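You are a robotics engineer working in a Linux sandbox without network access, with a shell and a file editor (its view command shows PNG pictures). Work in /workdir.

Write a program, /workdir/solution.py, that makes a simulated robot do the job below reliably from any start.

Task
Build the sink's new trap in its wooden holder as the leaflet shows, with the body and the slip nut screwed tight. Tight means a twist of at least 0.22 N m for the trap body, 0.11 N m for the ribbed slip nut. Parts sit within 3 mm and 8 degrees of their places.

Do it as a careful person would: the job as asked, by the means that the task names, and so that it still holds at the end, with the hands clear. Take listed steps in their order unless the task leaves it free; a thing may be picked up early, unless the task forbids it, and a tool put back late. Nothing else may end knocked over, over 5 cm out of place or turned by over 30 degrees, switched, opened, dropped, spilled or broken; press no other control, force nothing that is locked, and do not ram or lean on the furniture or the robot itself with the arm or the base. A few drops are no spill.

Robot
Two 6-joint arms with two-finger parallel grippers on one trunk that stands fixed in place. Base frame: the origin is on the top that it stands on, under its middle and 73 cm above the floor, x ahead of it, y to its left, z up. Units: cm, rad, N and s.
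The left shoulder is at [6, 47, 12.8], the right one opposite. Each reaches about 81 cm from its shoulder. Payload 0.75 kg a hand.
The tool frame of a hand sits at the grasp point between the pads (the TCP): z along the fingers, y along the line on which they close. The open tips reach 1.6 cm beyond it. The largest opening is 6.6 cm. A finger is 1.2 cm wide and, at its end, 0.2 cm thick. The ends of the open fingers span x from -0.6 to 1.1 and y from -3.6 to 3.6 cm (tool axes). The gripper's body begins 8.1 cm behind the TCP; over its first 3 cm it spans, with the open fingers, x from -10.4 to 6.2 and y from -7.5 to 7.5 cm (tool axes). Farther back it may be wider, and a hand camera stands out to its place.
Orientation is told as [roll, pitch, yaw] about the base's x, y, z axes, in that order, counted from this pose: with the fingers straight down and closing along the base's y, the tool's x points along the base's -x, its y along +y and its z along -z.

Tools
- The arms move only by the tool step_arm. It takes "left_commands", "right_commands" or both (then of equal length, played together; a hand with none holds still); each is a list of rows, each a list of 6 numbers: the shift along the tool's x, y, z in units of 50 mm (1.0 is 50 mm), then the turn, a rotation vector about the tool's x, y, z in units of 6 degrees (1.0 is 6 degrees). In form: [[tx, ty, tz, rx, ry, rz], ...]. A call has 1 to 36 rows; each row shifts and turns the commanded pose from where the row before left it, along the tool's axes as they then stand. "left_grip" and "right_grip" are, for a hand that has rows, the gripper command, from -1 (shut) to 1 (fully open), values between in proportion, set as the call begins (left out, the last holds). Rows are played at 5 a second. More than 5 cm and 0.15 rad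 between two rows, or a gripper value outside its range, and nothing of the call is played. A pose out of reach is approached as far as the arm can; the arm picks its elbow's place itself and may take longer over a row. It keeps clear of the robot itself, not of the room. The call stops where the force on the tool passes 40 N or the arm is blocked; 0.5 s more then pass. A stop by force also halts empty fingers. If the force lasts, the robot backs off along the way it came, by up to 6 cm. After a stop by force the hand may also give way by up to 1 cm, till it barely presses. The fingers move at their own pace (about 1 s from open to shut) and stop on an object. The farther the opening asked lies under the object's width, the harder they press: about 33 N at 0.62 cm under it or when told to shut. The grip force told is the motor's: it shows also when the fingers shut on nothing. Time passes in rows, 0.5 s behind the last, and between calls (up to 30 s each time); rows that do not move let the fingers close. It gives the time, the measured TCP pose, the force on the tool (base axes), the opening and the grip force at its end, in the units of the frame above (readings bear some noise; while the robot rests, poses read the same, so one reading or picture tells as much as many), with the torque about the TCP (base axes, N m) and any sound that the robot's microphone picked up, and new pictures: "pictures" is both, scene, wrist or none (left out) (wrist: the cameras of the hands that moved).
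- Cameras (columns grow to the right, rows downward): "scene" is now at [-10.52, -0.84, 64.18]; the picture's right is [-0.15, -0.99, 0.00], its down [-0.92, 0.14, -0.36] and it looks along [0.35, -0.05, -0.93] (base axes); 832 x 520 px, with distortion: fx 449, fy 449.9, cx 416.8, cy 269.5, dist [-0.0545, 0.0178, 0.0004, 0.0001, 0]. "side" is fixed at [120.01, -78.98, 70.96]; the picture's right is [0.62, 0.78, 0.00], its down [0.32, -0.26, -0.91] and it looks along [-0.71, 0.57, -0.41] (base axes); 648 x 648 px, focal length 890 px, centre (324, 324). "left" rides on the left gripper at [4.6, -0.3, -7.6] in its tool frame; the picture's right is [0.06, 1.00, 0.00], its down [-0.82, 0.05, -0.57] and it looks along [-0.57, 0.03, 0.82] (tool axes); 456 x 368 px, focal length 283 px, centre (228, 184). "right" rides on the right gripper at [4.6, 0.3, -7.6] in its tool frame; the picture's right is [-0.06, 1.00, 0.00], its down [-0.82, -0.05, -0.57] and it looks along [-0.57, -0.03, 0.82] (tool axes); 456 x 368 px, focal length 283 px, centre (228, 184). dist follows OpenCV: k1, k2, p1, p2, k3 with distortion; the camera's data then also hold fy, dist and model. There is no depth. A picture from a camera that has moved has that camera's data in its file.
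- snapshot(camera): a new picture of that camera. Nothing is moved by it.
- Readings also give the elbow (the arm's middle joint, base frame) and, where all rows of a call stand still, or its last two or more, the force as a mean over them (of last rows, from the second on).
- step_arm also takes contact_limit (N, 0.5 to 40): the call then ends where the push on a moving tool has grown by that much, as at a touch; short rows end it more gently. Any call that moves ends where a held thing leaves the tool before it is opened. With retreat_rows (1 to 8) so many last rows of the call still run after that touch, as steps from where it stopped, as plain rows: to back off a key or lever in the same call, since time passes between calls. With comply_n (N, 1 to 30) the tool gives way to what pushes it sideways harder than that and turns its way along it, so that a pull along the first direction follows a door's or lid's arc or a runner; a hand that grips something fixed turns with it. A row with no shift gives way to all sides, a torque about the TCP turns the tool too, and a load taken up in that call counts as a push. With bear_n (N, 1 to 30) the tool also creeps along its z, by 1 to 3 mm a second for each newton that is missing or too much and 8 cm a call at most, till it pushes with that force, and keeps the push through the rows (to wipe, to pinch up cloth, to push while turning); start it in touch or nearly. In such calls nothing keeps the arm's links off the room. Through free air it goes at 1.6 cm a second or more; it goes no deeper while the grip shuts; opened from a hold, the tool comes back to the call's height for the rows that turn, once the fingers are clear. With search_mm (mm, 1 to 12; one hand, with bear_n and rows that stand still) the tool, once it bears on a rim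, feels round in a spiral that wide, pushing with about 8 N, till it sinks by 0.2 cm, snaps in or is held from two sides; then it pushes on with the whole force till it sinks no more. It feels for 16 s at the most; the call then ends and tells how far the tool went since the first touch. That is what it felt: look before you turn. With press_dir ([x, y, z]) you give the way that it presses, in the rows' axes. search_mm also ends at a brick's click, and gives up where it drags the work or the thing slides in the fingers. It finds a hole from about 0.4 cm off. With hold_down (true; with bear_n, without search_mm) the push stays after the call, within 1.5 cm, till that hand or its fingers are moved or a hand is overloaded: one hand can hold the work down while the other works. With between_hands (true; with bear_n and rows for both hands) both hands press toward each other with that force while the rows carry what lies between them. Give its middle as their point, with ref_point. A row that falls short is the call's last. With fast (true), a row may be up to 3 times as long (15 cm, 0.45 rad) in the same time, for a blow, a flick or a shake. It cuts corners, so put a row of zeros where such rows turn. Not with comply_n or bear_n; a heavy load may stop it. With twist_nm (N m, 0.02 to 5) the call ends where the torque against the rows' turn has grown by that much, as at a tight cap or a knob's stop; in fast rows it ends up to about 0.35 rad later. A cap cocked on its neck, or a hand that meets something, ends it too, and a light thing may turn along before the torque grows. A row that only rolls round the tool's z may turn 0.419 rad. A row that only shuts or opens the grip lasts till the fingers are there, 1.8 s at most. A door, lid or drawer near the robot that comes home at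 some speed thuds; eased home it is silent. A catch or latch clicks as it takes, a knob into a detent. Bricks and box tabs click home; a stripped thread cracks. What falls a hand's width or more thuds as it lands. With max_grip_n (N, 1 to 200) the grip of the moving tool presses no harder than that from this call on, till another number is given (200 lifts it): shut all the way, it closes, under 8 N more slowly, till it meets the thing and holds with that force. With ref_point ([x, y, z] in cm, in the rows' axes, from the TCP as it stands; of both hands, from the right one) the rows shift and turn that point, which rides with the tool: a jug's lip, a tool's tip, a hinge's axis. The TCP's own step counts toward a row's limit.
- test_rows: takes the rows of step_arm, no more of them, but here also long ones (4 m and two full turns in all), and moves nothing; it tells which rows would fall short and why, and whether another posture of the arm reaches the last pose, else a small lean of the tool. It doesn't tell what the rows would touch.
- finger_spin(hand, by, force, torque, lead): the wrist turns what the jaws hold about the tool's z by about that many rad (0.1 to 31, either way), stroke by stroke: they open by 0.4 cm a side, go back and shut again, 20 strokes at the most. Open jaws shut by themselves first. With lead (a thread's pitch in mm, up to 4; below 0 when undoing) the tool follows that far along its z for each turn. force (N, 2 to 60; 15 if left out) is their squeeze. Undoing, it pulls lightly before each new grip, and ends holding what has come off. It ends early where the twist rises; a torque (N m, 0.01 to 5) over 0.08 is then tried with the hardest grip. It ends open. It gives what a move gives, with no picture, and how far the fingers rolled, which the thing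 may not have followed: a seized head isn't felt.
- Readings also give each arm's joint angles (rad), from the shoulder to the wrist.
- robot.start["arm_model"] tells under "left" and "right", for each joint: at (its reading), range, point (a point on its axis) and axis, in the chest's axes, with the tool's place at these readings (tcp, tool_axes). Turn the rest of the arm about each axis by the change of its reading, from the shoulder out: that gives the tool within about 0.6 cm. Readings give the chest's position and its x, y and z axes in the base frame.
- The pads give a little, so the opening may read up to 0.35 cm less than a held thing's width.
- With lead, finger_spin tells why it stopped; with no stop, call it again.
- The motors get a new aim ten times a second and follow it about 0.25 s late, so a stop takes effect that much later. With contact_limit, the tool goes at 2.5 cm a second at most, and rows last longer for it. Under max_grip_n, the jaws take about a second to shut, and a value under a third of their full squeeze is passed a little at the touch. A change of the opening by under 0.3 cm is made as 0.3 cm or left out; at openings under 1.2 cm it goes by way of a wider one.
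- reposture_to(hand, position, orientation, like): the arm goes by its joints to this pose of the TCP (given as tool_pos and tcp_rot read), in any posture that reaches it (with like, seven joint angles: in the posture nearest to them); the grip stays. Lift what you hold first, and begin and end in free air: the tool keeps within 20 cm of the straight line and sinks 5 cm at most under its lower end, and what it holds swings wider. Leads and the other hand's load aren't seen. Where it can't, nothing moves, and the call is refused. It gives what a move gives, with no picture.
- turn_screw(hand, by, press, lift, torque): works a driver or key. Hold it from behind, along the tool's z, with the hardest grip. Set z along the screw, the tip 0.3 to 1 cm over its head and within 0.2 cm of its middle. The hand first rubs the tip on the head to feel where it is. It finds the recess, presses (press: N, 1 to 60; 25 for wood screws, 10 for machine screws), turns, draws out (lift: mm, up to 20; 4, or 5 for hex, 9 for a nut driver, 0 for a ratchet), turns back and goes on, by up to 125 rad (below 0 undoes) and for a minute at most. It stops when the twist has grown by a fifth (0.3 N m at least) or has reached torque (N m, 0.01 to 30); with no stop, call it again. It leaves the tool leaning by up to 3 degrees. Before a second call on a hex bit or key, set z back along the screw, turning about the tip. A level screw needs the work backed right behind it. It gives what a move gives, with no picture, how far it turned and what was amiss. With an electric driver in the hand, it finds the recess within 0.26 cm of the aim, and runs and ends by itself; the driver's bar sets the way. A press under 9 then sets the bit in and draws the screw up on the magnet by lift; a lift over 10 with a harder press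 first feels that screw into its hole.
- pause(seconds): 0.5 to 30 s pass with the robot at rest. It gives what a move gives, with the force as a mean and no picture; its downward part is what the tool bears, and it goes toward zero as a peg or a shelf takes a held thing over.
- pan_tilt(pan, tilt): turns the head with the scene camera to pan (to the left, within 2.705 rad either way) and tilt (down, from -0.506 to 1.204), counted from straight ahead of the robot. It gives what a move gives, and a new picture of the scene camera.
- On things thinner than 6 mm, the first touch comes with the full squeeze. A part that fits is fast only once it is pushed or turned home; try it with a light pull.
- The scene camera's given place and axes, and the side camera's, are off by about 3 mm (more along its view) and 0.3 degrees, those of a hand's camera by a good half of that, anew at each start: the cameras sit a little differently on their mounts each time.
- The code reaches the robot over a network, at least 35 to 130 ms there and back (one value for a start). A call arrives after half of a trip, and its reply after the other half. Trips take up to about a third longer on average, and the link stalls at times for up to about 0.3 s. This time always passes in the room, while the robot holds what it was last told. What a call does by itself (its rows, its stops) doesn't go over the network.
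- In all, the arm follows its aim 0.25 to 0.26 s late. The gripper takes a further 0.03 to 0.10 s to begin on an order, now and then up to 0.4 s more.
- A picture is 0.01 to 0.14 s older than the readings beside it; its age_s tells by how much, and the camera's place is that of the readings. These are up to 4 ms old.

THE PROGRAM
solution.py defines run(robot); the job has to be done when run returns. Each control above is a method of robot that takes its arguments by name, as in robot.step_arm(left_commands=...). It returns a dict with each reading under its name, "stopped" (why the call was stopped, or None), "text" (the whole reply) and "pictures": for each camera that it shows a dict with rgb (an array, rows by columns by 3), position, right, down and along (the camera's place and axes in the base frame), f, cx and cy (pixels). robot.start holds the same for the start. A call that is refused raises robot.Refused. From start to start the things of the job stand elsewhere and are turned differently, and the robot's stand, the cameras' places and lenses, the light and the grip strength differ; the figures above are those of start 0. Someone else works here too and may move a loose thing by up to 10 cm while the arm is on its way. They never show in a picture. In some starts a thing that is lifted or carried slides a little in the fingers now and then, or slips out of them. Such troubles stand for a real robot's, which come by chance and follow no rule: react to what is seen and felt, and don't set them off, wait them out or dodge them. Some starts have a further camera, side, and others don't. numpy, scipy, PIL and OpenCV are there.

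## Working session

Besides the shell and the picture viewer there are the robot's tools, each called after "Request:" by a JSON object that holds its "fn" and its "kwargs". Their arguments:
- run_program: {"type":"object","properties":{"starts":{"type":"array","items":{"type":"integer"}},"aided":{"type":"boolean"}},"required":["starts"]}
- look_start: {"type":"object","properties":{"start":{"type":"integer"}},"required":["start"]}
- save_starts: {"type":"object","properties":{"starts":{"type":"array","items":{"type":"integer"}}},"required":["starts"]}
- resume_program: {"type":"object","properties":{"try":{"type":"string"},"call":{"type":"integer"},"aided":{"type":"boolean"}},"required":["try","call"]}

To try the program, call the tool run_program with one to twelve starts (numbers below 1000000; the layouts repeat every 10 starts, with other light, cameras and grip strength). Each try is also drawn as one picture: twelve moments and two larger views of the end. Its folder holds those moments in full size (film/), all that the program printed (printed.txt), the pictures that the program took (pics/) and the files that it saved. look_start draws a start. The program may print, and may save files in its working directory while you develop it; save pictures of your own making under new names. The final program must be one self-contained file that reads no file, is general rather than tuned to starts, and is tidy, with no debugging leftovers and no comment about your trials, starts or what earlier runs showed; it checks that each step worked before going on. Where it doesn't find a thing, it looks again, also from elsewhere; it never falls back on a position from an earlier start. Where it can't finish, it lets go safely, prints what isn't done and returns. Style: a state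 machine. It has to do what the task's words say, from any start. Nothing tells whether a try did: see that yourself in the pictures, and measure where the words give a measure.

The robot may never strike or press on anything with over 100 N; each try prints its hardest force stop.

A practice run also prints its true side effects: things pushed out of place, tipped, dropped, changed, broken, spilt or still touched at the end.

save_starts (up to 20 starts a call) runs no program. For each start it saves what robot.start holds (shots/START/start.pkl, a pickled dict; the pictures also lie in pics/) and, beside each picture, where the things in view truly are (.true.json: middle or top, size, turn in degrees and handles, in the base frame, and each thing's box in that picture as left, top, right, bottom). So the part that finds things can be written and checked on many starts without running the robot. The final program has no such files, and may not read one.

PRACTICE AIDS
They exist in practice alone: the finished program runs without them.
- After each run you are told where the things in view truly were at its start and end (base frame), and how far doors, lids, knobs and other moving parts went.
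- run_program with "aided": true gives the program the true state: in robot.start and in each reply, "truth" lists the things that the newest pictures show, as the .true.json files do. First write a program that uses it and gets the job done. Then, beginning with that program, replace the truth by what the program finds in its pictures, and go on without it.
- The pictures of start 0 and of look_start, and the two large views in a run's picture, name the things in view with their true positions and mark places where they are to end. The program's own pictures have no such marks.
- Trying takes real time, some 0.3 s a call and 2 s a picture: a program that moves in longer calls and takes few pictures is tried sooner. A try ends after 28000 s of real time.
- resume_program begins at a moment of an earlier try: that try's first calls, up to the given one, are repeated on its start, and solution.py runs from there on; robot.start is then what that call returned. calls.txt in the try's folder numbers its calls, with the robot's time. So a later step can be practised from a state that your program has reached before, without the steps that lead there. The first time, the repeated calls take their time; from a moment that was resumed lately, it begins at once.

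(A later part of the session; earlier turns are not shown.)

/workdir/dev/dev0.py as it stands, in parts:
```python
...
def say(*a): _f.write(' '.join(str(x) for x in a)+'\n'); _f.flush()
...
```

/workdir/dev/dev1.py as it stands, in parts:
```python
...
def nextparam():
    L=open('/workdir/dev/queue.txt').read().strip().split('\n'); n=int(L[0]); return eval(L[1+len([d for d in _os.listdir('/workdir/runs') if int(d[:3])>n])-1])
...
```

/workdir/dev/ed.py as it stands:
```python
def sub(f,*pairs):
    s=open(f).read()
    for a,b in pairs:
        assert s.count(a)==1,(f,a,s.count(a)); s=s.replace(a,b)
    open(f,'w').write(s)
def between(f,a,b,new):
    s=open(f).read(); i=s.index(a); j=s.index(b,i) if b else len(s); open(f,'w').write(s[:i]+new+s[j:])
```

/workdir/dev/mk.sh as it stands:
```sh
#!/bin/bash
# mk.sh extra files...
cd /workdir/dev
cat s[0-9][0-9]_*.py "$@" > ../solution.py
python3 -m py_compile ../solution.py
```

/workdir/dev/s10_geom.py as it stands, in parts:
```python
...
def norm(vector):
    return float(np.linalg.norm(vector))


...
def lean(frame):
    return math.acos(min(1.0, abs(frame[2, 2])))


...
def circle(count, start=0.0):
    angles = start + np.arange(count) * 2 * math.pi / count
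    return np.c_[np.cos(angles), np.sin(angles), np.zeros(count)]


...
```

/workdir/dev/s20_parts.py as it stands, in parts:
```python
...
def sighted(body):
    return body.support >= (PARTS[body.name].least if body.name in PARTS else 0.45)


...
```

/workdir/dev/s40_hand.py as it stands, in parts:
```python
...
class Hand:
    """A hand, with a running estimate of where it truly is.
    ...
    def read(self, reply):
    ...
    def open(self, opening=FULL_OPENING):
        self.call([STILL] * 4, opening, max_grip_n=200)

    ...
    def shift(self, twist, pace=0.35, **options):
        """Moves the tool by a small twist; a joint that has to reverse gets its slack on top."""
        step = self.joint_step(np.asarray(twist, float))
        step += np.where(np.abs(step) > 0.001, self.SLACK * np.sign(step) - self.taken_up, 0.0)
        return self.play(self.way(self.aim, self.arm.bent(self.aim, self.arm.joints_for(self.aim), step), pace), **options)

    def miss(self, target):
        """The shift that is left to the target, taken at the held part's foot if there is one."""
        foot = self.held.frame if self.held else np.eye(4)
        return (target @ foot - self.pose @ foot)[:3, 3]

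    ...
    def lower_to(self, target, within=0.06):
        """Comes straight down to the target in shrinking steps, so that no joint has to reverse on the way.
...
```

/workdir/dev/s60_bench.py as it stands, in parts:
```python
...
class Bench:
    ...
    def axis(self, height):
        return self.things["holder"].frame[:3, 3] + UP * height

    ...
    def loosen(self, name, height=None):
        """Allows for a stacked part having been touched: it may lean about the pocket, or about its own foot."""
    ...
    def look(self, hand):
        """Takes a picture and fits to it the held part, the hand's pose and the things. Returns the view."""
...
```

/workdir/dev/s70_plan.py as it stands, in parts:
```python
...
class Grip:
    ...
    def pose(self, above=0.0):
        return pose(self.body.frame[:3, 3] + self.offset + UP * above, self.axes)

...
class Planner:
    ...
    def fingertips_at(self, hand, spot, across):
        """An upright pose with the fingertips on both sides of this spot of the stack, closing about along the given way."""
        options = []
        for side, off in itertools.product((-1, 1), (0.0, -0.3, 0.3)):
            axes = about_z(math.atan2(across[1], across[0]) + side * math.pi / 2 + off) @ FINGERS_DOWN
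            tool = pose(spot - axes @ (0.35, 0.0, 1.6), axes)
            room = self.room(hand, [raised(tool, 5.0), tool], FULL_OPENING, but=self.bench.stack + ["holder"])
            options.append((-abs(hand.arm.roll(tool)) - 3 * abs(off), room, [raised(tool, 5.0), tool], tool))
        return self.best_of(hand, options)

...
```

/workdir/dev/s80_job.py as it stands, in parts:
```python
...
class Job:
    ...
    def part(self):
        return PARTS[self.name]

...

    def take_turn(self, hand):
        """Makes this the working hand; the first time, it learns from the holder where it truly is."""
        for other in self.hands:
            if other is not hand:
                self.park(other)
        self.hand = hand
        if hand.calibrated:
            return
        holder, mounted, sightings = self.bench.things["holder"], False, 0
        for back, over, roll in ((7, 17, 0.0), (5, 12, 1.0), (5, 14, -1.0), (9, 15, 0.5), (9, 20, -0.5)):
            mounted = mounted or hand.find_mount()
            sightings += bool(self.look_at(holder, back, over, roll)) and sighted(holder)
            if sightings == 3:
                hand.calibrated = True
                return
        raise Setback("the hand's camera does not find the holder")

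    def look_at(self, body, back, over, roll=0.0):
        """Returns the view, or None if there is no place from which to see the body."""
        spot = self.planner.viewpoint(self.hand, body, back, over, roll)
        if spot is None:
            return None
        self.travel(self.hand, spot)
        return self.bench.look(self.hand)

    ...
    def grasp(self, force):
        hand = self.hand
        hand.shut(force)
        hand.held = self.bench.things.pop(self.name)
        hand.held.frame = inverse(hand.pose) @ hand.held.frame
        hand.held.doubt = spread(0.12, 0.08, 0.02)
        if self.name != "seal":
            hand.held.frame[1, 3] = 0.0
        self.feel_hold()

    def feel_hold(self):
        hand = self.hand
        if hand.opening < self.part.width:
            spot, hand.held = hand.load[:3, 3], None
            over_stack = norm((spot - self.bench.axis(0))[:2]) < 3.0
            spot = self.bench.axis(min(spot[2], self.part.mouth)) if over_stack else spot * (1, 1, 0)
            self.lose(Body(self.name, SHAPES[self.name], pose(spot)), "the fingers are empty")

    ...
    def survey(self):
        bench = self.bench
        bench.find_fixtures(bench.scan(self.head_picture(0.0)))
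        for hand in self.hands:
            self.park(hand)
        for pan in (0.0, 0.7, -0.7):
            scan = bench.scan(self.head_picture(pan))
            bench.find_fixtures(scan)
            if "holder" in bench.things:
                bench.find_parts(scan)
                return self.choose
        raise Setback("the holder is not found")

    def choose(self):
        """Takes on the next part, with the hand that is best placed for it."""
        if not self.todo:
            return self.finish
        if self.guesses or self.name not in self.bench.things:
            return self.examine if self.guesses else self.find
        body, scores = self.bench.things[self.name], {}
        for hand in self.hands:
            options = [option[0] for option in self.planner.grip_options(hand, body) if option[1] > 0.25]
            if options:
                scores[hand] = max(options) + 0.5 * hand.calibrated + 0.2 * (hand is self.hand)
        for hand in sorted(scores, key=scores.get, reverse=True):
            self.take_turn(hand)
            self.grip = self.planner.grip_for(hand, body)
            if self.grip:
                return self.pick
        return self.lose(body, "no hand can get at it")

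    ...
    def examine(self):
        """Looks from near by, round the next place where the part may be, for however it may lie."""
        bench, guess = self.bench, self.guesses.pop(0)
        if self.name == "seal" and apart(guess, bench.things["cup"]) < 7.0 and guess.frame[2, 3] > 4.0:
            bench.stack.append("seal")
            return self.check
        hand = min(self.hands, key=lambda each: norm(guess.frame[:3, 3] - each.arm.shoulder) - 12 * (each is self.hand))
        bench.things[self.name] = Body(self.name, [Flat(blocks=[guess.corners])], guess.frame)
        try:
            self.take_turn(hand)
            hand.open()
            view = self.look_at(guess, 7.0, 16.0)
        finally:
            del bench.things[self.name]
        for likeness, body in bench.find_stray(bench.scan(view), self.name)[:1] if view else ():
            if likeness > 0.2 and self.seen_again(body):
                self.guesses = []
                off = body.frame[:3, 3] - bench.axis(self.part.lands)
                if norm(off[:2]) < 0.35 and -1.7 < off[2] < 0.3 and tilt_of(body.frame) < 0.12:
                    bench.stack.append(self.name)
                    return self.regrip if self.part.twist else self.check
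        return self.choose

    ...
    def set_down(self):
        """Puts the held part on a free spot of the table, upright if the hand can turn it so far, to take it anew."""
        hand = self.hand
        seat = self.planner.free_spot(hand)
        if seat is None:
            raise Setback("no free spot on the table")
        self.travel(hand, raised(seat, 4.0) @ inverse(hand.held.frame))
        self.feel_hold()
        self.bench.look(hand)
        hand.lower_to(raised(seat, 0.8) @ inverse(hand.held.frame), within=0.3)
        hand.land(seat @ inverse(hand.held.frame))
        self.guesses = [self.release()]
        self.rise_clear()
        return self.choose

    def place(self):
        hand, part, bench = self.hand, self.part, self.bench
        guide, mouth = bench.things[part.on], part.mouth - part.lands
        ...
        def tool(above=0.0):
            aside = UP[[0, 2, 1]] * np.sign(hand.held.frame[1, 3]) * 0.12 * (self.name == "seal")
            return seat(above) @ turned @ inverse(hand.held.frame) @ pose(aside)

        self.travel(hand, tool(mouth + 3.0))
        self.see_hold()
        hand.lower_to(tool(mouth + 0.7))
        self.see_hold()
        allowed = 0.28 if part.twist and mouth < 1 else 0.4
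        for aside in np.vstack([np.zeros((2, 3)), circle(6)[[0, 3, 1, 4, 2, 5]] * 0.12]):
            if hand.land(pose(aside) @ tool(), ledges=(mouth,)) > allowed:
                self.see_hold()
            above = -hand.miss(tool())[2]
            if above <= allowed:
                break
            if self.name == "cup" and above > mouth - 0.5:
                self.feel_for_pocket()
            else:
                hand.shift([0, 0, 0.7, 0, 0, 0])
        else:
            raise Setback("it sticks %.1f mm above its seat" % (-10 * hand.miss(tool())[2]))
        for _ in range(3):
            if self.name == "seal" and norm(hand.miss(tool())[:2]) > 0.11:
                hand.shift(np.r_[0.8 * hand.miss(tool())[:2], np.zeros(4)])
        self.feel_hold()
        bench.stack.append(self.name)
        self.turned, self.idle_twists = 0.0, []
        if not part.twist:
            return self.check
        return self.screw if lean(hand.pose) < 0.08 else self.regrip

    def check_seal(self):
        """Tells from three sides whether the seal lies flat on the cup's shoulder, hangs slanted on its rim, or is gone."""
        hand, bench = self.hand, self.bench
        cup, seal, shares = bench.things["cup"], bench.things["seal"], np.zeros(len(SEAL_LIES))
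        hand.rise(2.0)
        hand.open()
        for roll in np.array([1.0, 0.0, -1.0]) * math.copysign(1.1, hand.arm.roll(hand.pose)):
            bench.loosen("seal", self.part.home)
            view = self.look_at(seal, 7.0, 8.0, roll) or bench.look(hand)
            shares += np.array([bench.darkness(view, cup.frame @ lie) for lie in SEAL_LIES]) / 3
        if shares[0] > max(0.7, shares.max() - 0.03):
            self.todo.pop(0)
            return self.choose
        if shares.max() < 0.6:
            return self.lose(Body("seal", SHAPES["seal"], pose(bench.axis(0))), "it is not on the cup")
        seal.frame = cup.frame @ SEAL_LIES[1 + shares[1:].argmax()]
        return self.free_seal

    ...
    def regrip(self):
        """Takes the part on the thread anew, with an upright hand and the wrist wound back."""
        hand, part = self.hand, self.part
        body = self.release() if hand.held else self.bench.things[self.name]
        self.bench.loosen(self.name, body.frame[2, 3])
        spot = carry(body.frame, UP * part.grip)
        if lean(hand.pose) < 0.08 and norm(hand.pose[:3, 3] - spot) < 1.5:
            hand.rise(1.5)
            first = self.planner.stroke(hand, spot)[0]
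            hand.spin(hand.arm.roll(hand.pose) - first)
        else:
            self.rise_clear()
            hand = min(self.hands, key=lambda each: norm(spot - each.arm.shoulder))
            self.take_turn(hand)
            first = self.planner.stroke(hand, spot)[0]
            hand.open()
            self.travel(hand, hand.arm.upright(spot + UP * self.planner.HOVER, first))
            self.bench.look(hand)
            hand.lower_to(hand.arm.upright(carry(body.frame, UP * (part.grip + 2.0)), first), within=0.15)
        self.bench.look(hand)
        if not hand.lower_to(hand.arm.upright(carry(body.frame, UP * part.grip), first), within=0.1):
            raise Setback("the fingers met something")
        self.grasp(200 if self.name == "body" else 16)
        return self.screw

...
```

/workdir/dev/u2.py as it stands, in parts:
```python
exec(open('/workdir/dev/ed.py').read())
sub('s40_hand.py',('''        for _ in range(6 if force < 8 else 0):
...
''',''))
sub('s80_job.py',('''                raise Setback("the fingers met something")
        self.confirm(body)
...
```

Request:
{"fn": "resume_program", "kwargs": {"try": "045_start133", "call": 72, "aided": true}}

```text
start 133: the program ran to its end; ended at 281 s after 105 calls; force stops 0; side effects: none; picture: runs/068_start133/film.png
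truly, at the start (base frame, cm): trap cup middle [10.3, 32.3, 3.0], turned 32.0 degrees; black seal middle [14.7, 21.6, 1.4], turned -74.0 degrees; inlet pipe middle [28.4, -3.9, 3.8], turned -33.0 degrees; red washer middle [3.7, -23.0, 0.4], turned -175.0 degrees; steel waste fitting middle [7.1, 8.3, 2.0], turned -96.0 degrees; trap body middle [30.1, 12.2, 3.4], turned 54.0 degrees; ribbed slip nut middle [19.5, -28.3, 1.2], turned 127.0 degrees; trap leaflet middle [49.5, 8.7, 13.3], turned -89.0 degrees; seal rest middle [14.7, 21.6, 0.6], turned -74.0 degrees
truly, at the end (base frame, cm): trap cup middle [16.0, 4.9, 3.6], turned 30.0 degrees; black seal middle [16.0, 4.9, 5.4], turned -165.0 degrees; inlet pipe middle [28.4, -3.9, 3.8], turned -33.0 degrees; red washer middle [3.7, -23.0, 0.4], turned -175.0 degrees; steel waste fitting middle [7.1, 8.3, 2.0], turned -96.0 degrees; trap body middle [30.1, 12.2, 3.4], turned 54.0 degrees; ribbed slip nut middle [19.5, -28.3, 1.2], turned 127.0 degrees; seal rest middle [14.6, 21.8, 0.6], turned -74.0 degrees; trap leaflet middle [49.5, 8.7, 13.3], turned -89.0 degrees
```

Request:
{"fn": "resume_program", "kwargs": {"try": "045_start133", "call": 72, "aided": true}}

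```text
start 133: the program ran to its end; ended at 160 s after 24 calls; force stops 0; side effects: none; picture: runs/069_start133/film.png
truly, at the start (base frame, cm): trap cup middle [10.3, 32.3, 3.0], turned 32.0 degrees; black seal middle [14.7, 21.6, 1.4], turned -74.0 degrees; inlet pipe middle [28.4, -3.9, 3.8], turned -33.0 degrees; red washer middle [3.7, -23.0, 0.4], turned -175.0 degrees; steel waste fitting middle [7.1, 8.3, 2.0], turned -96.0 degrees; trap body middle [30.1, 12.2, 3.4], turned 54.0 degrees; ribbed slip nut middle [19.5, -28.3, 1.2], turned 127.0 degrees; trap leaflet middle [49.5, 8.7, 13.3], turned -89.0 degrees; seal rest middle [14.7, 21.6, 0.6], turned -74.0 degrees
truly, at the end (base frame, cm): trap cup middle [16.0, 5.0, 3.6], turned 29.0 degrees; black seal middle [15.7, 6.6, 5.6], turned -169.0 degrees; inlet pipe middle [28.4, -3.9, 3.8], turned -33.0 degrees; red washer middle [3.7, -23.0, 0.4], turned -175.0 degrees; steel waste fitting middle [7.1, 8.3, 2.0], turned -96.0 degrees; trap body middle [30.1, 12.2, 3.4], turned 54.0 degrees; ribbed slip nut middle [19.5, -28.3, 1.2], turned 127.0 degrees; seal rest middle [14.6, 21.8, 0.6], turned -74.0 degrees; trap leaflet middle [49.5, 8.7, 13.3], turned -89.0 degrees
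setback while at check_seal (seal): it is not on the cup
```

Request:
{"fn": "resume_program", "kwargs": {"try": "045_start133", "call": 72, "aided": true}}

```text
start 133: the program ran to its end; ended at 327 s after 135 calls; force stops 0; side effects: none; picture: runs/070_start133/film.png
truly, at the start (base frame, cm): trap cup middle [10.3, 32.3, 3.0], turned 32.0 degrees; black seal middle [14.7, 21.6, 1.4], turned -74.0 degrees; inlet pipe middle [28.4, -3.9, 3.8], turned -33.0 degrees; red washer middle [3.7, -23.0, 0.4], turned -175.0 degrees; steel waste fitting middle [7.1, 8.3, 2.0], turned -96.0 degrees; trap body middle [30.1, 12.2, 3.4], turned 54.0 degrees; ribbed slip nut middle [19.5, -28.3, 1.2], turned 127.0 degrees; trap leaflet middle [49.5, 8.7, 13.3], turned -89.0 degrees; seal rest middle [14.7, 21.6, 0.6], turned -74.0 degrees
truly, at the end (base frame, cm): trap cup middle [16.0, 5.0, 3.6], turned 29.0 degrees; black seal middle [20.5, 1.3, 1.6], turned -63.0 degrees; inlet pipe middle [28.4, -3.9, 3.8], turned -33.0 degrees; red washer middle [3.7, -23.0, 0.4], turned -175.0 degrees; steel waste fitting middle [7.1, 8.3, 2.0], turned -96.0 degrees; trap body middle [30.1, 12.2, 3.4], turned 54.0 degrees; ribbed slip nut middle [19.5, -28.3, 1.2], turned 127.0 degrees; seal rest middle [14.6, 21.8, 0.6], turned -74.0 degrees; trap leaflet middle [49.5, 8.7, 13.3], turned -89.0 degrees
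```

```bash
cd /workdir/runs; for d in 068* 069* 070*; do echo $d; grep -E "PARAM|MEAN|open [35]|BLOCK|END|!!" $d/log.txt | cut -c1-150 | head -20; done
```

```text
068_start133
PARAM {'x': 0.3}
      dark flat 0.74 best 22 1.00 || MEAN flat 0.90 best slant 1 (az 68) 0.99 true [[15.9, 5.2, 6.3], 19]
      open 3.45 w3.44 [[16.0, 5.2, 6.3], 18]
      open 5.00 w5.04 [[16.0, 5.2, 6.3], 18]
      dark flat 1.00 best 2 1.00 || MEAN flat 0.85 best slant 1 (az 68) 0.99 true [[16.0, 5.3, 6.3], 18]
      open 3.45 w3.44 [[16.0, 5.0, 6.2], 15]
      open 5.00 w5.04 [[16.0, 5.0, 6.2], 15]
      dark flat 0.94 best 12 0.88 || MEAN flat 0.95 best slant 1 (az 45) 0.66 true [[16.0, 4.9, 5.4], 0]
END todo ['body', 'pipe', 'washer', 'nut', 'fitting'] setbacks {'cup': 0, 'seal': 4} calls 177 t 280 real 143
069_start133
PARAM {'x': 1.1, 'z': 1.0}
      dark flat 0.06 best 80 0.73 || MEAN flat 0.30 best slant 3 (az 270) 0.59 true [[15.7, 6.6, 5.6], 58]
!! setback while at check_seal (seal): it is not on the cup
END todo ['seal', 'body', 'pipe', 'washer', 'nut', 'fitting'] setbacks {'cup': 0, 'seal': 0} calls 96 t 159 real 45
070_start133
PARAM {'y': -0.9, 'x': -0.7, 'z': 1.5}
      dark flat 0.00 best 75 0.82 || MEAN flat 0.18 best slant 4 (az 315) 0.67 true [[18.0, 4.0, 4.9], 77]
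      open 3.45 w3.46 [[18.4, 3.4, 4.9], 90]
      open 5.00 w5.05 [[18.4, 3.4, 4.9], 90]
      lower [ 0.4 -0.4  1.7] mm F15.9 BLOCKED
      dark flat 0.00 best 70 0.82 || MEAN flat 0.11 best slant 4 (az 292) 0.63 true [[20.5, 1.3, 1.6], 161]
      open 3.45 w3.46 [[20.5, 1.3, 1.6], 161]
      open 5.00 w5.05 [[20.5, 1.3, 1.6], 161]
      dark flat 0.00 best 70 0.78 || MEAN flat 0.11 best slant 4 (az 292) 0.63 true [[20.5, 1.3, 1.6], 161]
      open 3.45 w3.46 [[20.5, 1.3, 1.6], 161]
      open 5.00 w4.96 [[20.5, 1.3, 1.6], 161]
END todo ['seal', 'body', 'pipe', 'washer', 'nut', 'fitting'] setbacks {'cup': 0, 'seal': 6} calls 207 t 327 real 178
```

```bash
cd /workdir/dev; cat > /tmp/e.py <<'EOF'
exec(open('/workdir/dev/ed.py').read())
sub('s80_job.py',('''        if shares[0] > max(0.7, shares.max() - 0.03):''','''        if shares[0] > max(0.6, shares[1:].max() + 0.05):'''),('''        if shares.max() < 0.6:''','''        if shares.max() < 0.78:'''))
EOF
python3 /tmp/e.py; ./mk.sh dev0.py dev1.py; cp patch.py patch_hover.py; cat > patch.py <<'EOF'
P=nextparam(); say('PARAM',P)
_l=Hand.land
def _land(s,target,**k): return _l(s,pose(np.r_[P['d'],0])@target,**k)
Hand.land=_land
EOF
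echo "body_choose seal_recover seal_free_seal" > stop.txt
cat > queue.txt <<'EOF'
70
dict(d=(0.06,-0.25))
dict(d=(-0.06,0.27))
dict(d=(0.25,0.05))
dict(d=(-0.25,-0.05))
EOF
```

```text
(no output)
```

Request:
{"fn": "resume_program", "kwargs": {"try": "045_start133", "call": 72, "aided": true}}

```text
start 133: the program ran to its end; ended at 166 s after 29 calls; force stops 0; side effects: none; picture: runs/071_start133/film.png
truly, at the start (base frame, cm): trap cup middle [10.3, 32.3, 3.0], turned 32.0 degrees; black seal middle [14.7, 21.6, 1.4], turned -74.0 degrees; inlet pipe middle [28.4, -3.9, 3.8], turned -33.0 degrees; red washer middle [3.7, -23.0, 0.4], turned -175.0 degrees; steel waste fitting middle [7.1, 8.3, 2.0], turned -96.0 degrees; trap body middle [30.1, 12.2, 3.4], turned 54.0 degrees; ribbed slip nut middle [19.5, -28.3, 1.2], turned 127.0 degrees; trap leaflet middle [49.5, 8.7, 13.3], turned -89.0 degrees; seal rest middle [14.7, 21.6, 0.6], turned -74.0 degrees
truly, at the end (base frame, cm): trap cup middle [15.9, 5.0, 3.6], turned 30.0 degrees; black seal middle [15.9, 4.9, 6.2], turned -162.0 degrees; inlet pipe middle [28.4, -3.9, 3.8], turned -33.0 degrees; red washer middle [3.7, -23.0, 0.4], turned -175.0 degrees; steel waste fitting middle [7.1, 8.3, 2.0], turned -96.0 degrees; trap body middle [30.1, 12.2, 3.4], turned 54.0 degrees; ribbed slip nut middle [19.5, -28.3, 1.2], turned 127.0 degrees; seal rest middle [14.6, 21.8, 0.6], turned -74.0 degrees; trap leaflet middle [49.5, 8.7, 13.3], turned -89.0 degrees
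```

Request:
{"fn": "resume_program", "kwargs": {"try": "045_start133", "call": 72, "aided": true}}

```text
start 133: the program ran to its end; ended at 165 s after 28 calls; force stops 0; side effects: none; picture: runs/072_start133/film.png
truly, at the start (base frame, cm): trap cup middle [10.3, 32.3, 3.0], turned 32.0 degrees; black seal middle [14.7, 21.6, 1.4], turned -74.0 degrees; inlet pipe middle [28.4, -3.9, 3.8], turned -33.0 degrees; red washer middle [3.7, -23.0, 0.4], turned -175.0 degrees; steel waste fitting middle [7.1, 8.3, 2.0], turned -96.0 degrees; trap body middle [30.1, 12.2, 3.4], turned 54.0 degrees; ribbed slip nut middle [19.5, -28.3, 1.2], turned 127.0 degrees; trap leaflet middle [49.5, 8.7, 13.3], turned -89.0 degrees; seal rest middle [14.7, 21.6, 0.6], turned -74.0 degrees
truly, at the end (base frame, cm): trap cup middle [16.0, 5.0, 3.6], turned 29.0 degrees; black seal middle [16.0, 5.0, 6.1], turned -165.0 degrees; inlet pipe middle [28.4, -3.9, 3.8], turned -33.0 degrees; red washer middle [3.7, -23.0, 0.4], turned -175.0 degrees; steel waste fitting middle [7.1, 8.3, 2.0], turned -96.0 degrees; trap body middle [30.1, 12.2, 3.4], turned 54.0 degrees; ribbed slip nut middle [19.5, -28.3, 1.2], turned 127.0 degrees; seal rest middle [14.6, 21.8, 0.6], turned -74.0 degrees; trap leaflet middle [49.5, 8.7, 13.3], turned -89.0 degrees
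```

Request:
{"fn": "resume_program", "kwargs": {"try": "045_start133", "call": 72, "aided": true}}

```text
start 133: the program ran to its end; ended at 170 s after 32 calls; force stops 0; side effects: none; picture: runs/073_start133/film.png
truly, at the start (base frame, cm): trap cup middle [10.3, 32.3, 3.0], turned 32.0 degrees; black seal middle [14.7, 21.6, 1.4], turned -74.0 degrees; inlet pipe middle [28.4, -3.9, 3.8], turned -33.0 degrees; red washer middle [3.7, -23.0, 0.4], turned -175.0 degrees; steel waste fitting middle [7.1, 8.3, 2.0], turned -96.0 degrees; trap body middle [30.1, 12.2, 3.4], turned 54.0 degrees; ribbed slip nut middle [19.5, -28.3, 1.2], turned 127.0 degrees; trap leaflet middle [49.5, 8.7, 13.3], turned -89.0 degrees; seal rest middle [14.7, 21.6, 0.6], turned -74.0 degrees
truly, at the end (base frame, cm): trap cup middle [16.0, 5.0, 3.6], turned 30.0 degrees; black seal middle [16.1, 5.0, 6.2], turned -161.0 degrees; inlet pipe middle [28.4, -3.9, 3.8], turned -33.0 degrees; red washer middle [3.7, -23.0, 0.4], turned -175.0 degrees; steel waste fitting middle [7.1, 8.3, 2.0], turned -96.0 degrees; trap body middle [30.1, 12.2, 3.4], turned 54.0 degrees; ribbed slip nut middle [19.5, -28.3, 1.2], turned 127.0 degrees; seal rest middle [14.6, 21.8, 0.6], turned -74.0 degrees; trap leaflet middle [49.5, 8.7, 13.3], turned -89.0 degrees
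```

Request:
{"fn": "resume_program", "kwargs": {"try": "045_start133", "call": 72, "aided": true}}

```text
start 133: the program ran to its end; ended at 164 s after 26 calls; force stops 0; side effects: none; picture: runs/074_start133/film.png
truly, at the start (base frame, cm): trap cup middle [10.3, 32.3, 3.0], turned 32.0 degrees; black seal middle [14.7, 21.6, 1.4], turned -74.0 degrees; inlet pipe middle [28.4, -3.9, 3.8], turned -33.0 degrees; red washer middle [3.7, -23.0, 0.4], turned -175.0 degrees; steel waste fitting middle [7.1, 8.3, 2.0], turned -96.0 degrees; trap body middle [30.1, 12.2, 3.4], turned 54.0 degrees; ribbed slip nut middle [19.5, -28.3, 1.2], turned 127.0 degrees; trap leaflet middle [49.5, 8.7, 13.3], turned -89.0 degrees; seal rest middle [14.7, 21.6, 0.6], turned -74.0 degrees
truly, at the end (base frame, cm): trap cup middle [15.9, 5.0, 3.6], turned 30.0 degrees; black seal middle [15.9, 5.0, 6.2], turned -165.0 degrees; inlet pipe middle [28.4, -3.9, 3.8], turned -33.0 degrees; red washer middle [3.7, -23.0, 0.4], turned -175.0 degrees; steel waste fitting middle [7.1, 8.3, 2.0], turned -96.0 degrees; trap body middle [30.1, 12.2, 3.4], turned 54.0 degrees; ribbed slip nut middle [19.5, -28.3, 1.2], turned 127.0 degrees; seal rest middle [14.6, 21.8, 0.6], turned -74.0 degrees; trap leaflet middle [49.5, 8.7, 13.3], turned -89.0 degrees
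```

```bash
cd /workdir/runs; for d in 07[1-4]*; do echo $d; grep -E "PARAM|MEAN|land|shift|seal check call|END|!!" $d/log.txt | cut -c1-150 | head -20; done
```

```text
071_start133
PARAM {'d': (0.06, -0.25)}
      land (-1.4 2.4 2.9|-1) (0.0 0.5 1.6|0) (2.2 -0.9 1.3|7)
      shift [-2.2  2.7  0. ] -> [ 0.11 -0.34  6.71] F9.0
      shift [-2.   2.3  0. ] -> [-0.08 -0.21  6.67] F7.3
      shift [-0.5  1.2  0. ] -> [-0.1  -0.2   6.68] F8.0
== seal check call 88 t 145 real 28 cpu 2 left  true [15.9, 4.8, 6.9] yaw -165.0 tilt 1
      dark flat 0.50 best 51 0.98 || MEAN flat 0.47 best slant 0 (az 225) 0.97 true [[15.9, 4.9, 6.2], 16]
END todo ['seal', 'body', 'pipe', 'washer', 'nut', 'fitting'] setbacks {'cup': 0, 'seal': 0} calls 101 t 166 real 52
072_start133
PARAM {'d': (-0.06, 0.27)}
      land (0.4 -0.7 3.3|3) (0.5 -0.9 3.0|2) (1.1 -1.1 1.2|6) (1.9 -1.5 1.3|10)
      shift [-1.1 -1.   0. ] -> [-0.05  0.11  6.73] F5.4
      shift [-0.8 -1.3  0. ] -> [-0.05  0.06  6.73] F4.0
      shift [-0.7 -1.   0. ] -> [-0.09  0.02  6.72] F3.8
== seal check call 87 t 144 real 34 cpu 2 left  true [15.9, 5.1, 6.9] yaw -165.0 tilt 1
      dark flat 0.97 best 26 1.00 || MEAN flat 0.98 best slant 0 (az 90) 0.96 true [[16.0, 5.0, 6.1], 14]
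END todo ['seal', 'body', 'pipe', 'washer', 'nut', 'fitting'] setbacks {'cup': 0, 'seal': 0} calls 100 t 165 real 55
073_start133
PARAM {'d': (0.25, 0.05)}
      land (-0.3 -0.3 5.5|2) (0.1 -0.7 4.2|2) (-0.2 0.6 1.4|1) (-0.1 -0.0 0.4|3) (0.7 -0.4 -1.6|4) (0.9 -0.5 -2.2|6) (1.5 -0.7 -2.5|10)
      shift [-3.2  0.1  0. ] -> [ 0.25 -0.07  6.33] F10.8
      shift [-3.1  0.1  0. ] -> [ 0.22 -0.06  6.31] F10.1
      shift [-2.9 -0.   0. ] -> [ 0.19 -0.05  6.31] F9.4
== seal check call 91 t 149 real 43 cpu 1 left  true [16.2, 5.0, 6.7] yaw -164.0 tilt 2
      dark flat 0.37 best 1 0.95 || MEAN flat 0.67 best slant 0 (az 0) 0.96 true [[16.1, 5.0, 6.2], 16]
END todo ['seal', 'body', 'pipe', 'washer', 'nut', 'fitting'] setbacks {'cup': 0, 'seal': 0} calls 104 t 170 real 65
074_start133
PARAM {'d': (-0.25, -0.05)}
      land (1.3 -0.6 6.0|2) (1.3 -1.0 5.4|1) (0.2 -0.3 1.7|1) (0.2 -0.6 1.4|8)
      shift [1.9 0.9 0. ] -> [-0.2  -0.14  6.72] F7.1
== seal check call 85 t 143 real 29 cpu 1 left  true [15.8, 4.9, 6.9] yaw -165.0 tilt 1
      dark flat 0.97 best 26 1.00 || MEAN flat 0.82 best slant 0 (az 158) 0.95 true [[15.9, 5.0, 6.2], 15]
END todo ['seal', 'body', 'pipe', 'washer', 'nut', 'fitting'] setbacks {'cup': 0, 'seal': 0} calls 98 t 164 real 52
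```

```bash
cd /workdir/dev; cat > /tmp/e.py <<'EOF'
exec(open('/workdir/dev/ed.py').read())
sub('s80_job.py',('''shares[1:].max() + 0.05)''','''shares[1:].max() + 0.12)'''),
('''        for _ in range(3):
            if self.name == "seal" and norm(hand.miss(tool())[:2]) > 0.11:
                hand.shift(np.r_[0.8 * hand.miss(tool())[:2], np.zeros(4)])
''',''),
('''        for aside in np.vstack([np.zeros((2, 3)), circle(6)[[0, 3, 1, 4, 2, 5]] * 0.12]):
''','''        for tries, aside in enumerate(np.vstack([np.zeros((3, 3)), circle(6)[[0, 3, 1, 4, 2, 5]] * 0.12])):
'''),
('''            above = -hand.miss(tool())[2]
            if above <= allowed:
                break
''','''            above, slid = -hand.miss(tool())[2], norm(hand.miss(tool())[:2]) > 0.14
            if above <= allowed and not (slid and self.name == "seal" and tries < 2):
                break
'''),
('''        bench.look(hand)
        for roll in (0.0, 1.0, -1.0):
            off = body.frame[:3, 3] - bench.axis(self.part.home)
            if sighted(body) and norm(off[:2]) < 0.35 and abs(off[2]) < 0.25 and lean(body.frame) < 0.18:
                self.todo.pop(0)
                return self.choose
            bench.loosen(self.name, self.part.home)
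            self.look_at(body, 8.0, self.part.height + 7.0, roll)
''','''        for roll in (None, 0.0, 1.0, -1.0):
            if roll is None or not self.look_at(body, 8.0, self.part.height + 7.0, roll):
                bench.look(hand)
            off = body.frame[:3, 3] - bench.axis(self.part.home)
            if sighted(body) and norm(off[:2]) < 0.35 and abs(off[2]) < 0.25 and lean(body.frame) < 0.18:
                self.todo.pop(0)
                return self.choose
            bench.loosen(self.name, self.part.home)
'''))
EOF
python3 /tmp/e.py; ./mk.sh dev0.py dev1.py; mv patch.py patch_land.py; echo "setback 16" > stop.txt
```

```text
(no output)
```

Request:
{"fn": "run_program", "kwargs": {"starts": [133,134,136,137,138,139], "aided": true}}

```text
start 133: the program ran to its end; ended at 717 s after 428 calls; force stops 0; side effects: none; picture: runs/075_start133/film.png
truly, at the start (base frame, cm): trap cup middle [10.3, 32.3, 3.0], turned 32.0 degrees; black seal middle [14.7, 21.6, 1.4], turned -74.0 degrees; inlet pipe middle [28.4, -3.9, 3.8], turned -33.0 degrees; red washer middle [3.7, -23.0, 0.4], turned -175.0 degrees; steel waste fitting middle [7.1, 8.3, 2.0], turned -96.0 degrees; trap body middle [30.1, 12.2, 3.4], turned 54.0 degrees; ribbed slip nut middle [19.5, -28.3, 1.2], turned 127.0 degrees; trap leaflet middle [49.5, 8.7, 13.3], turned -89.0 degrees; seal rest middle [14.7, 21.6, 0.6], turned -74.0 degrees
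truly, at the end (base frame, cm): trap cup middle [16.0, 5.0, 3.6], turned 27.0 degrees; black seal middle [16.0, 5.0, 5.4], turned -170.0 degrees; inlet pipe middle [16.0, 5.0, 13.9], turned -32.0 degrees; red washer middle [16.0, 5.0, 12.8], turned 156.0 degrees; steel waste fitting middle [16.0, 4.9, 18.0], turned -94.0 degrees; trap body middle [14.8, 4.6, 9.0], turned -162.0 degrees; ribbed slip nut middle [16.0, 5.0, 12.4], turned 165.0 degrees; seal rest middle [14.7, 21.7, 0.6], turned -74.0 degrees; trap leaflet middle [49.5, 8.7, 13.3], turned -89.0 degrees
body: twist 0.41 N m
nut: twist 0.34 N m

start 134: the program ran to its end; ended at 668 s after 422 calls; force stops 0; side effects: none; picture: runs/075_start134/film.png
truly, at the start (base frame, cm): trap cup middle [8.4, 10.6, 3.0], turned -116.0 degrees; black seal middle [10.4, 25.3, 1.4], turned -89.0 degrees; inlet pipe middle [0.0, -10.3, 3.8], turned -172.0 degrees; red washer middle [22.6, -21.1, 0.4], turned 119.0 degrees; steel waste fitting middle [13.4, -16.0, 2.0], turned -144.0 degrees; trap body middle [-3.3, 12.9, 3.4], turned -121.0 degrees; ribbed slip nut middle [2.0, -31.0, 1.2], turned 101.0 degrees; trap leaflet middle [39.4, -2.7, 13.3], turned -89.0 degrees; seal rest middle [10.4, 25.3, 0.6], turned -89.0 degrees
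truly, at the end (base frame, cm): trap cup middle [11.0, 0.0, 3.6], turned -33.0 degrees; black seal middle [11.0, 0.0, 5.4], turned 173.0 degrees; inlet pipe middle [11.1, 0.0, 13.9], turned -129.0 degrees; red washer middle [11.0, 0.0, 12.8], turned 78.0 degrees; steel waste fitting middle [11.1, 0.1, 18.0], turned -121.0 degrees; trap body middle [10.0, 0.8, 9.0], turned 141.0 degrees; ribbed slip nut middle [11.0, 0.0, 12.4], turned 67.0 degrees; seal rest middle [10.4, 25.3, 0.6], turned -89.0 degrees; trap leaflet middle [39.4, -2.7, 13.3], turned -89.0 degrees
body: twist 0.38 N m
nut: twist 0.34 N m

start 136: the program ran to its end; ended at 234 s after 171 calls; force stops 0; side effects: none; picture: runs/075_start136/film.png
truly, at the start (base frame, cm): trap cup middle [22.9, -7.6, 3.0], turned -85.0 degrees; black seal middle [5.2, -11.1, 1.4], turned 54.0 degrees; inlet pipe middle [14.4, 33.6, 3.8], turned -76.0 degrees; red washer middle [11.9, 22.4, 0.4], turned -9.0 degrees; steel waste fitting middle [23.0, 22.0, 2.0], turned -167.0 degrees; trap body middle [20.3, -18.4, 3.4], turned 73.0 degrees; ribbed slip nut middle [23.4, 5.3, 1.2], turned 40.0 degrees
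truly, at the end (base frame, cm): trap cup middle [9.1, 10.0, 3.6], turned -90.0 degrees; black seal middle [9.1, 10.2, 6.3], turned -5.0 degrees; inlet pipe middle [14.4, 33.6, 3.8], turned -76.0 degrees; red washer middle [11.9, 22.4, 0.4], turned -9.0 degrees; steel waste fitting middle [23.0, 22.0, 2.0], turned -167.0 degrees; trap body middle [20.3, -18.4, 3.4], turned 73.0 degrees; ribbed slip nut middle [23.4, 5.3, 1.2], turned 40.0 degrees; seal rest middle [5.2, -11.1, 0.6], turned 54.0 degrees
setback while at free_seal (seal): the fingertips can't get at it
setback while at free_seal (seal): the fingertips can't get at it
setback while at free_seal (seal): the fingertips can't get at it
setback while at free_seal (seal): the fingertips can't get at it
setback while at free_seal (seal): the fingertips can't get at it
not done: seal
not done: body
not done: pipe
not done: washer
not done: nut
not done: fitting

start 137: the program ran to its end; ended at 717 s after 436 calls; force stops 0; side effects: none; picture: runs/075_start137/film.png
truly, at the start (base frame, cm): trap cup middle [24.9, -27.8, 3.0], turned -67.0 degrees; black seal middle [15.0, -29.1, 1.4], turned 81.0 degrees; inlet pipe middle [16.8, -19.4, 3.8], turned -154.0 degrees; red washer middle [27.6, -0.7, 0.4], turned 39.0 degrees; steel waste fitting middle [24.5, 18.7, 2.0], turned 140.0 degrees; trap body middle [1.1, -12.8, 3.4], turned 167.0 degrees; ribbed slip nut middle [5.7, 27.2, 1.2], turned 89.0 degrees; seal rest middle [15.0, -29.1, 0.6], turned 81.0 degrees
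truly, at the end (base frame, cm): trap cup middle [14.0, -5.0, 3.6], turned -33.0 degrees; black seal middle [14.1, -5.0, 5.4], turned 168.0 degrees; inlet pipe middle [14.0, -5.0, 13.9], turned -145.0 degrees; red washer middle [14.0, -5.0, 12.8], turned 80.0 degrees; steel waste fitting middle [14.0, -5.0, 18.0], turned 121.0 degrees; trap body middle [15.3, -5.3, 9.0], turned -12.0 degrees; ribbed slip nut middle [14.0, -5.0, 12.4], turned 78.0 degrees; seal rest middle [15.0, -29.1, 0.6], turned 81.0 degrees
body: twist 0.39 N m
nut: twist 0.35 N m
setback while at pick (fitting): it is not where it was seen

start 138: the program ran to its end; ended at 727 s after 458 calls; force stops 0; side effects: none; picture: runs/075_start138/film.png
truly, at the start (base frame, cm): trap cup middle [3.2, -21.6, 3.0], turned 41.0 degrees; black seal middle [31.4, 8.3, 1.4], turned -106.0 degrees; inlet pipe middle [25.0, -16.0, 3.8], turned -75.0 degrees; red washer middle [19.0, -22.8, 0.4], turned -14.0 degrees; steel waste fitting middle [29.1, -25.2, 2.0], turned 151.0 degrees; trap body middle [7.1, 23.2, 3.4], turned -51.0 degrees; ribbed slip nut middle [25.1, -40.4, 1.2], turned 34.0 degrees; seal rest middle [31.4, 8.3, 0.6], turned -106.0 degrees
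truly, at the end (base frame, cm): trap cup middle [16.0, -5.0, 3.6], turned 27.0 degrees; black seal middle [16.0, -5.0, 5.4], turned 13.0 degrees; inlet pipe middle [16.0, -5.0, 13.9], turned -55.0 degrees; red washer middle [16.0, -5.0, 12.8], turned 35.0 degrees; steel waste fitting middle [16.0, -5.0, 18.0], turned 173.0 degrees; trap body middle [15.0, -4.2, 9.0], turned 142.0 degrees; ribbed slip nut middle [16.0, -5.0, 12.4], turned 67.0 degrees; seal rest middle [31.4, 8.3, 0.6], turned -106.0 degrees
body: twist 0.37 N m
setback while at place (nut): the held part is not seen as expected
nut: twist 0.41 N m

start 139: the program ran to its end; ended at 665 s after 420 calls; force stops 0; side effects: none; picture: runs/075_start139/film.png
truly, at the start (base frame, cm): trap cup middle [24.7, -25.4, 3.0], turned 0.0 degrees; black seal middle [4.6, -25.9, 1.4], turned 51.0 degrees; inlet pipe middle [19.0, 20.2, 3.8], turned 0.0 degrees; red washer middle [8.5, 23.0, 0.4], turned -15.0 degrees; steel waste fitting middle [30.2, -7.7, 2.0], turned -149.0 degrees; trap body middle [31.3, -46.4, 3.4], turned 48.0 degrees; ribbed slip nut middle [28.1, 11.0, 1.2], turned -151.0 degrees; seal rest middle [4.6, -25.9, 0.6], turned 51.0 degrees
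truly, at the end (base frame, cm): trap cup middle [14.0, -5.0, 3.6], turned 27.0 degrees; black seal middle [14.0, -5.0, 5.4], turned -14.0 degrees; inlet pipe middle [14.0, -5.0, 13.9], turned -13.0 degrees; red washer middle [14.0, -5.0, 12.8], turned -29.0 degrees; steel waste fitting middle [14.0, -5.0, 18.0], turned -132.0 degrees; trap body middle [14.4, -6.2, 9.0], turned -72.0 degrees; ribbed slip nut middle [14.0, -5.0, 12.4], turned -170.0 degrees; seal rest middle [4.7, -25.9, 0.6], turned 50.0 degrees
body: twist 0.43 N m
nut: twist 0.44 N m
```

```bash
cd /workdir/runs; for d in 075*; do echo $d; awk '/== seal place/{f=1} /== body choose/{f=0} f' $d/log.txt | grep -E "MEAN|land|seal check call|test|route" | cut -c1-170 | head -6; done; awk '/== seal free_seal/{f=1} f' 075_start136/log.txt | head -8 | cut -c1-200; grep -B8 -A3 "!! setback" 075_start138/log.txt | cut -c1-200; grep -B6 -A1 "!! setback" 075_start137/log.txt | cut -c1-200
```

```text
075_start133
      land (-0.3 -0.4 6.2|2) (-0.4 0.2 4.1|2) (-0.4 0.3 0.7|2) (-0.3 0.3 -0.6|4) (0.3 -0.5 -0.7|10)
== seal check call 83 t 140 real 160 cpu 23 left  true [16.0, 5.0, 6.8] yaw -165.0 tilt 1
      dark flat 0.97 best 27 0.93 || MEAN flat 0.97 best slant 1 (az 45) 0.68 true [[16.0, 4.9, 5.4], 0]
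075_start134
      land (-0.7 -0.1 5.0|1) (0.3 -0.4 4.5|2) (0.3 -0.3 2.3|2) (0.8 -0.0 0.7|4) (1.2 -0.5 0.6|5) (1.4 -0.7 0.3|8)
      land (1.1 -0.0 0.9|-1) (0.4 -0.7 0.8|3) (0.8 -1.3 0.5|7)
      land (-0.5 -0.6 4.3|-1) (-0.8 0.5 0.7|4) (0.9 -0.3 0.3|6) (1.7 -0.9 0.3|6) (1.7 -0.8 0.3|5) (1.7 -1.0 0.3|8)
== seal check call 95 t 139 real 179 cpu 23 left  true [11.1, -0.1, 6.8] yaw -178.0 tilt 2
      dark flat 0.97 best 6 0.95 || MEAN flat 0.96 best slant 0 (az 22) 0.78 true [[11.0, -0.1, 5.4], 0]
075_start136
      land (0.3 -0.5 7.1|2) (0.6 -0.4 3.1|1) (0.5 1.0 3.0|5) (0.4 1.5 2.9|5) (0.4 2.2 2.7|6) (0.2 2.7 2.7|6)
      land (0.6 1.2 2.9|-0) (-0.0 2.6 2.7|8)
      land (0.3 -2.1 3.3|-2) (0.3 -1.1 3.6|1) (0.3 0.7 3.2|-0) (0.0 3.6 2.8|7)
== seal check call 96 t 141 real 167 cpu 23 right  true [9.2, 10.3, 7.0] yaw -6.0 tilt 1
      dark flat 0.37 best 16 0.98 || MEAN flat 0.30 best slant 0 (az 68) 0.96 true [[9.1, 10.2, 6.3], 18]
== seal check call 111 t 158 real 182 cpu 25 right est [0.06 0.01 6.01] 15.1deg true [9.1, 10.2, 6.3] yaw -5.0 tilt 18
075_start137
      land (0.0 0.2 5.9|2) (-0.2 -0.2 3.5|1) (0.0 0.3 2.2|4) (0.2 0.3 2.0|6) (0.3 0.4 2.0|8)
== seal check call 81 t 130 real 167 cpu 22 right  true [13.9, -4.9, 7.0] yaw 172.0 tilt 1
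      dark flat 0.97 best 10 0.66 || MEAN flat 0.97 best slant 4 (az 22) 0.65 true [[14.0, -5.0, 5.4], 0]
075_start138
      land (-0.5 -0.2 7.2|1) (-0.8 -0.0 4.9|2) (0.1 0.2 1.1|5) (0.1 0.2 1.0|5) (0.1 0.2 1.1|3) (0.4 -0.4 1.1|7)
== seal check call 100 t 166 real 195 cpu 28 left  true [16.0, -5.0, 7.0] yaw 16.0 tilt 1
      dark flat 0.97 best 60 0.84 || MEAN flat 0.97 best slant 4 (az 248) 0.63 true [[16.0, -5.1, 5.4], 0]
075_start139
      land (-0.1 1.5 7.8|3) (-0.5 0.5 5.4|3) (-0.3 0.6 3.6|2) (-0.4 -0.3 0.8|3) (-0.5 0.3 0.7|8)
== seal check call 83 t 124 real 165 cpu 23 right  true [14.0, -5.0, 6.8] yaw -10.0 tilt 1
      dark flat 0.94 best 52 0.92 || MEAN flat 0.93 best slant 4 (az 22) 0.66 true [[14.0, -5.0, 5.4], 0]
== seal free_seal call 109 t 154 real 180 cpu 25 right est [0.06 0.01 6.01] 15.1deg true [9.1, 10.2, 6.3] yaw -5.0 tilt 18
      open 1.20 w1.22 [[9.1, 10.2, 6.3], 18]
!! setback while at free_seal (seal): the fingertips can't get at it
== seal recover call 110 t 157 real 181 cpu 25 right est [0.06 0.01 6.01] 15.1deg true [9.1, 10.2, 6.3] yaw -5.0 tilt 18
      move r reach 55 z 16 roll 1.1 sag [ -0.6   0.5 -10.1] [-1.   1.4 -0.1] miss [-0.1  1.4  0.3]
      rise 1.5 reach 54: [ 1.4  0.3 15.3] [0.2 0.  0.2]
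== seal check call 111 t 158 real 182 cpu 25 right est [0.06 0.01 6.01] 15.1deg true [9.1, 10.2, 6.3] yaw -5.0 tilt 18
      move r reach 55 z 18 roll 1.1 sag [ -1.9   0.4 -11.5] [-1.   1.4 -0.1] miss [-0.2 -1.2 -1.2]
   look 55 r [nut 0.87/420 at [-0.1  -0.03  2.24] ax [ 0.7 -0. ]]  | d 0.0mm 0.0deg 0.1s
== nut place call 307 t 492 real 557 cpu 44 right  true [25.3, -40.2, 7.5] yaw 39.0 tilt 0
      move r reach 44 z 24 roll -0.1 sag [-1.6 -0.5  1.3] [ 0.2 -0.1  0.1] miss [ 4.6 -3.1  9.2]
   look 56 r [nut 0.84/420 at [-0.09 -0.03  2.25] ax [0.6 0.1]] holder 0.83/78 cup 1.00/10 seal 0.62/42 body 0.63/117 pipe 0.47/19 washer 0.64/70 | d 0.3mm 0.1deg 0.4s
      lower [-0.1  0.4 -0.7] mm F2.5 
   look 57 r [nut 0.81/420 at [-0.1  -0.03  2.25] ax [0.8 0.1]] holder 0.88/92 rest 0.83/18 cup 1.00/9 seal 0.57/46 body 0.60/110 pipe 0.53/36 washer 0.55/56 | d 0.3mm 0.1deg 0.5s
      land (-0.3 -0.1 58.3|3) (-0.3 -0.1 55.7|1) (-0.3 -0.2 52.9|2) (-0.3 -0.2 50.5|2) (-0.5 0.2 48.9|2) (-0.4 -0.1 43.2|2) (-0.7 -0.9 37.3|2) (-0.6 -0.6 32.6|1) (-0.2 0.3 29.1|2) (-0.5 -0.6 24.1|1) (
   look 58 r [nut 0.47/418 at [-0.1  -0.03  2.25] ax [0.8 0.1]] holder 0.92/103 rest 0.92/24 cup 1.00/14 seal 0.48/58 body 0.82/120 pipe 0.82/142 | d 0.2mm 0.1deg 1.1s
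!! setback while at place (nut): the held part is not seen as expected
== nut recover call 329 t 521 real 597 cpu 46 right  true [16.0, -4.9, 14.2] yaw 93.0 tilt 2
      shut w5.02
      move r reach 44 z 23 roll -0.1 sag [-2.2  1.6 -2.3] [0.1 0.3 0.3] miss [ 0.5 -2.4  3.7]
== fitting choose call 380 t 628 real 773 cpu 49 right est [-0.02  0.   11.22] 0.2deg true [14.0, -5.0, 12.4] yaw 78.0 tilt 0
      move r reach 21 z 26 roll -0.0 sag [ 0.9 -0.7 -0.9] [ 1.1 -0.3  0.7] miss [ 0.1 -0.4 -3.6]
      grip left lean 0.34 roll -0.0 0.1s
== fitting pick call 383 t 640 real 787 cpu 49 left est [24.09 18.67  0.  ] 0.0deg true [24.5, 18.7, 2.0] yaw 140.0 tilt 0
      move l reach 34 z 11 roll 0.1 sag [1.5 1.8 4.6] [ 0.4 -0.5 -0.2] miss [-0.2 -0.6  1. ]
   look 62 l holder 0.54/13 fitting 0.04/96 | d 1.2mm 0.2deg 0.3s
!! setback while at pick (fitting): it is not where it was seen
== fitting recover call 386 t 645 real 793 cpu 50 left est [24.09 18.67  0.  ] 0.0deg true [21.7, 24.9, 2.0] yaw 138.0 tilt 0
```

```bash
cd /workdir/dev; cat > /tmp/e.py <<'EOF'
exec(open('/workdir/dev/ed.py').read())
sub('s80_job.py',
('''        for tries, aside in enumerate(np.vstack([np.zeros((3, 3)), circle(6)[[0, 3, 1, 4, 2, 5]] * 0.12])):
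''','''        for aside in np.vstack([np.zeros((2, 3)), circle(6)[[0, 3, 1, 4, 2, 5]] * 0.12]):
'''),
('''            above, slid = -hand.miss(tool())[2], norm(hand.miss(tool())[:2]) > 0.14
            if above <= allowed and not (slid and self.name == "seal" and tries < 2):
                break
''','''            above = -hand.miss(tool())[2]
            if above <= allowed:
                break
'''),
('''        self.feel_hold()
        bench.stack.append(self.name)
        self.turned''','''        if self.name == "seal" and norm(hand.miss(tool())[:2]) > 0.14:
            hand.shift([0, 0, 0.9, 0, 0, 0])
            hand.lower_to(tool(above - 0.08))
        self.feel_hold()
        bench.stack.append(self.name)
        self.turned'''),
('''        hand, bench = self.hand, self.bench
        hand.open(1.2)
''','''        bench = self.bench
        hand = self.take_turn(self.nearest_hand(bench.axis(0)))
        hand.open(1.2)
'''),
('''            hand = min(self.hands, key=lambda each: norm(spot - each.arm.shoulder))
            self.take_turn(hand)
''','''            hand = self.take_turn(self.nearest_hand(spot))
'''),
('''        hand = min(self.hands, key=lambda each: norm(guess.frame[:3, 3] - each.arm.shoulder) - 12 * (each is self.hand))
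''',''),
('''            self.take_turn(hand)
            hand.open()
            view''','''            self.take_turn(self.nearest_hand(guess.frame[:3, 3], 12.0)).open()
            view'''),
('''        if hand.calibrated:
            return
''','''        if hand.calibrated:
            return hand
'''),
('''                hand.calibrated = True
                return
''','''                hand.calibrated = True
                return hand
'''),
('''    def take_turn(self, hand):
''','''    def nearest_hand(self, spot, lead=0.0):
        """The hand whose shoulder is nearest; the working hand counts as nearer by lead."""
        return min(self.hands, key=lambda hand: norm(spot - hand.arm.shoulder) - lead * (hand is self.hand))

    def take_turn(self, hand):
'''))
sub('s70_plan.py',('''itertools.product((-1, 1), (0.0, -0.3, 0.3)):''','''itertools.product((-1, 1), (0.0, -0.3, 0.3, -0.6, 0.6)):'''))
EOF
python3 /tmp/e.py; ./mk.sh dev0.py dev1.py; grep -E "== seal (place|free)" ../runs/075_start136/log.txt | head -2;  echo "body_choose seal_recover setback 5" > stop.txt; echo "075_start136 109" > resume.txt
```

```text
== seal place call 76 t 114 real 138 cpu 22 right  true [5.2, -11.0, 7.7] yaw 54.0 tilt 0
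== seal free_seal call 109 t 154 real 180 cpu 25 right est [0.06 0.01 6.01] 15.1deg true [9.1, 10.2, 6.3] yaw -5.0 tilt 18
```

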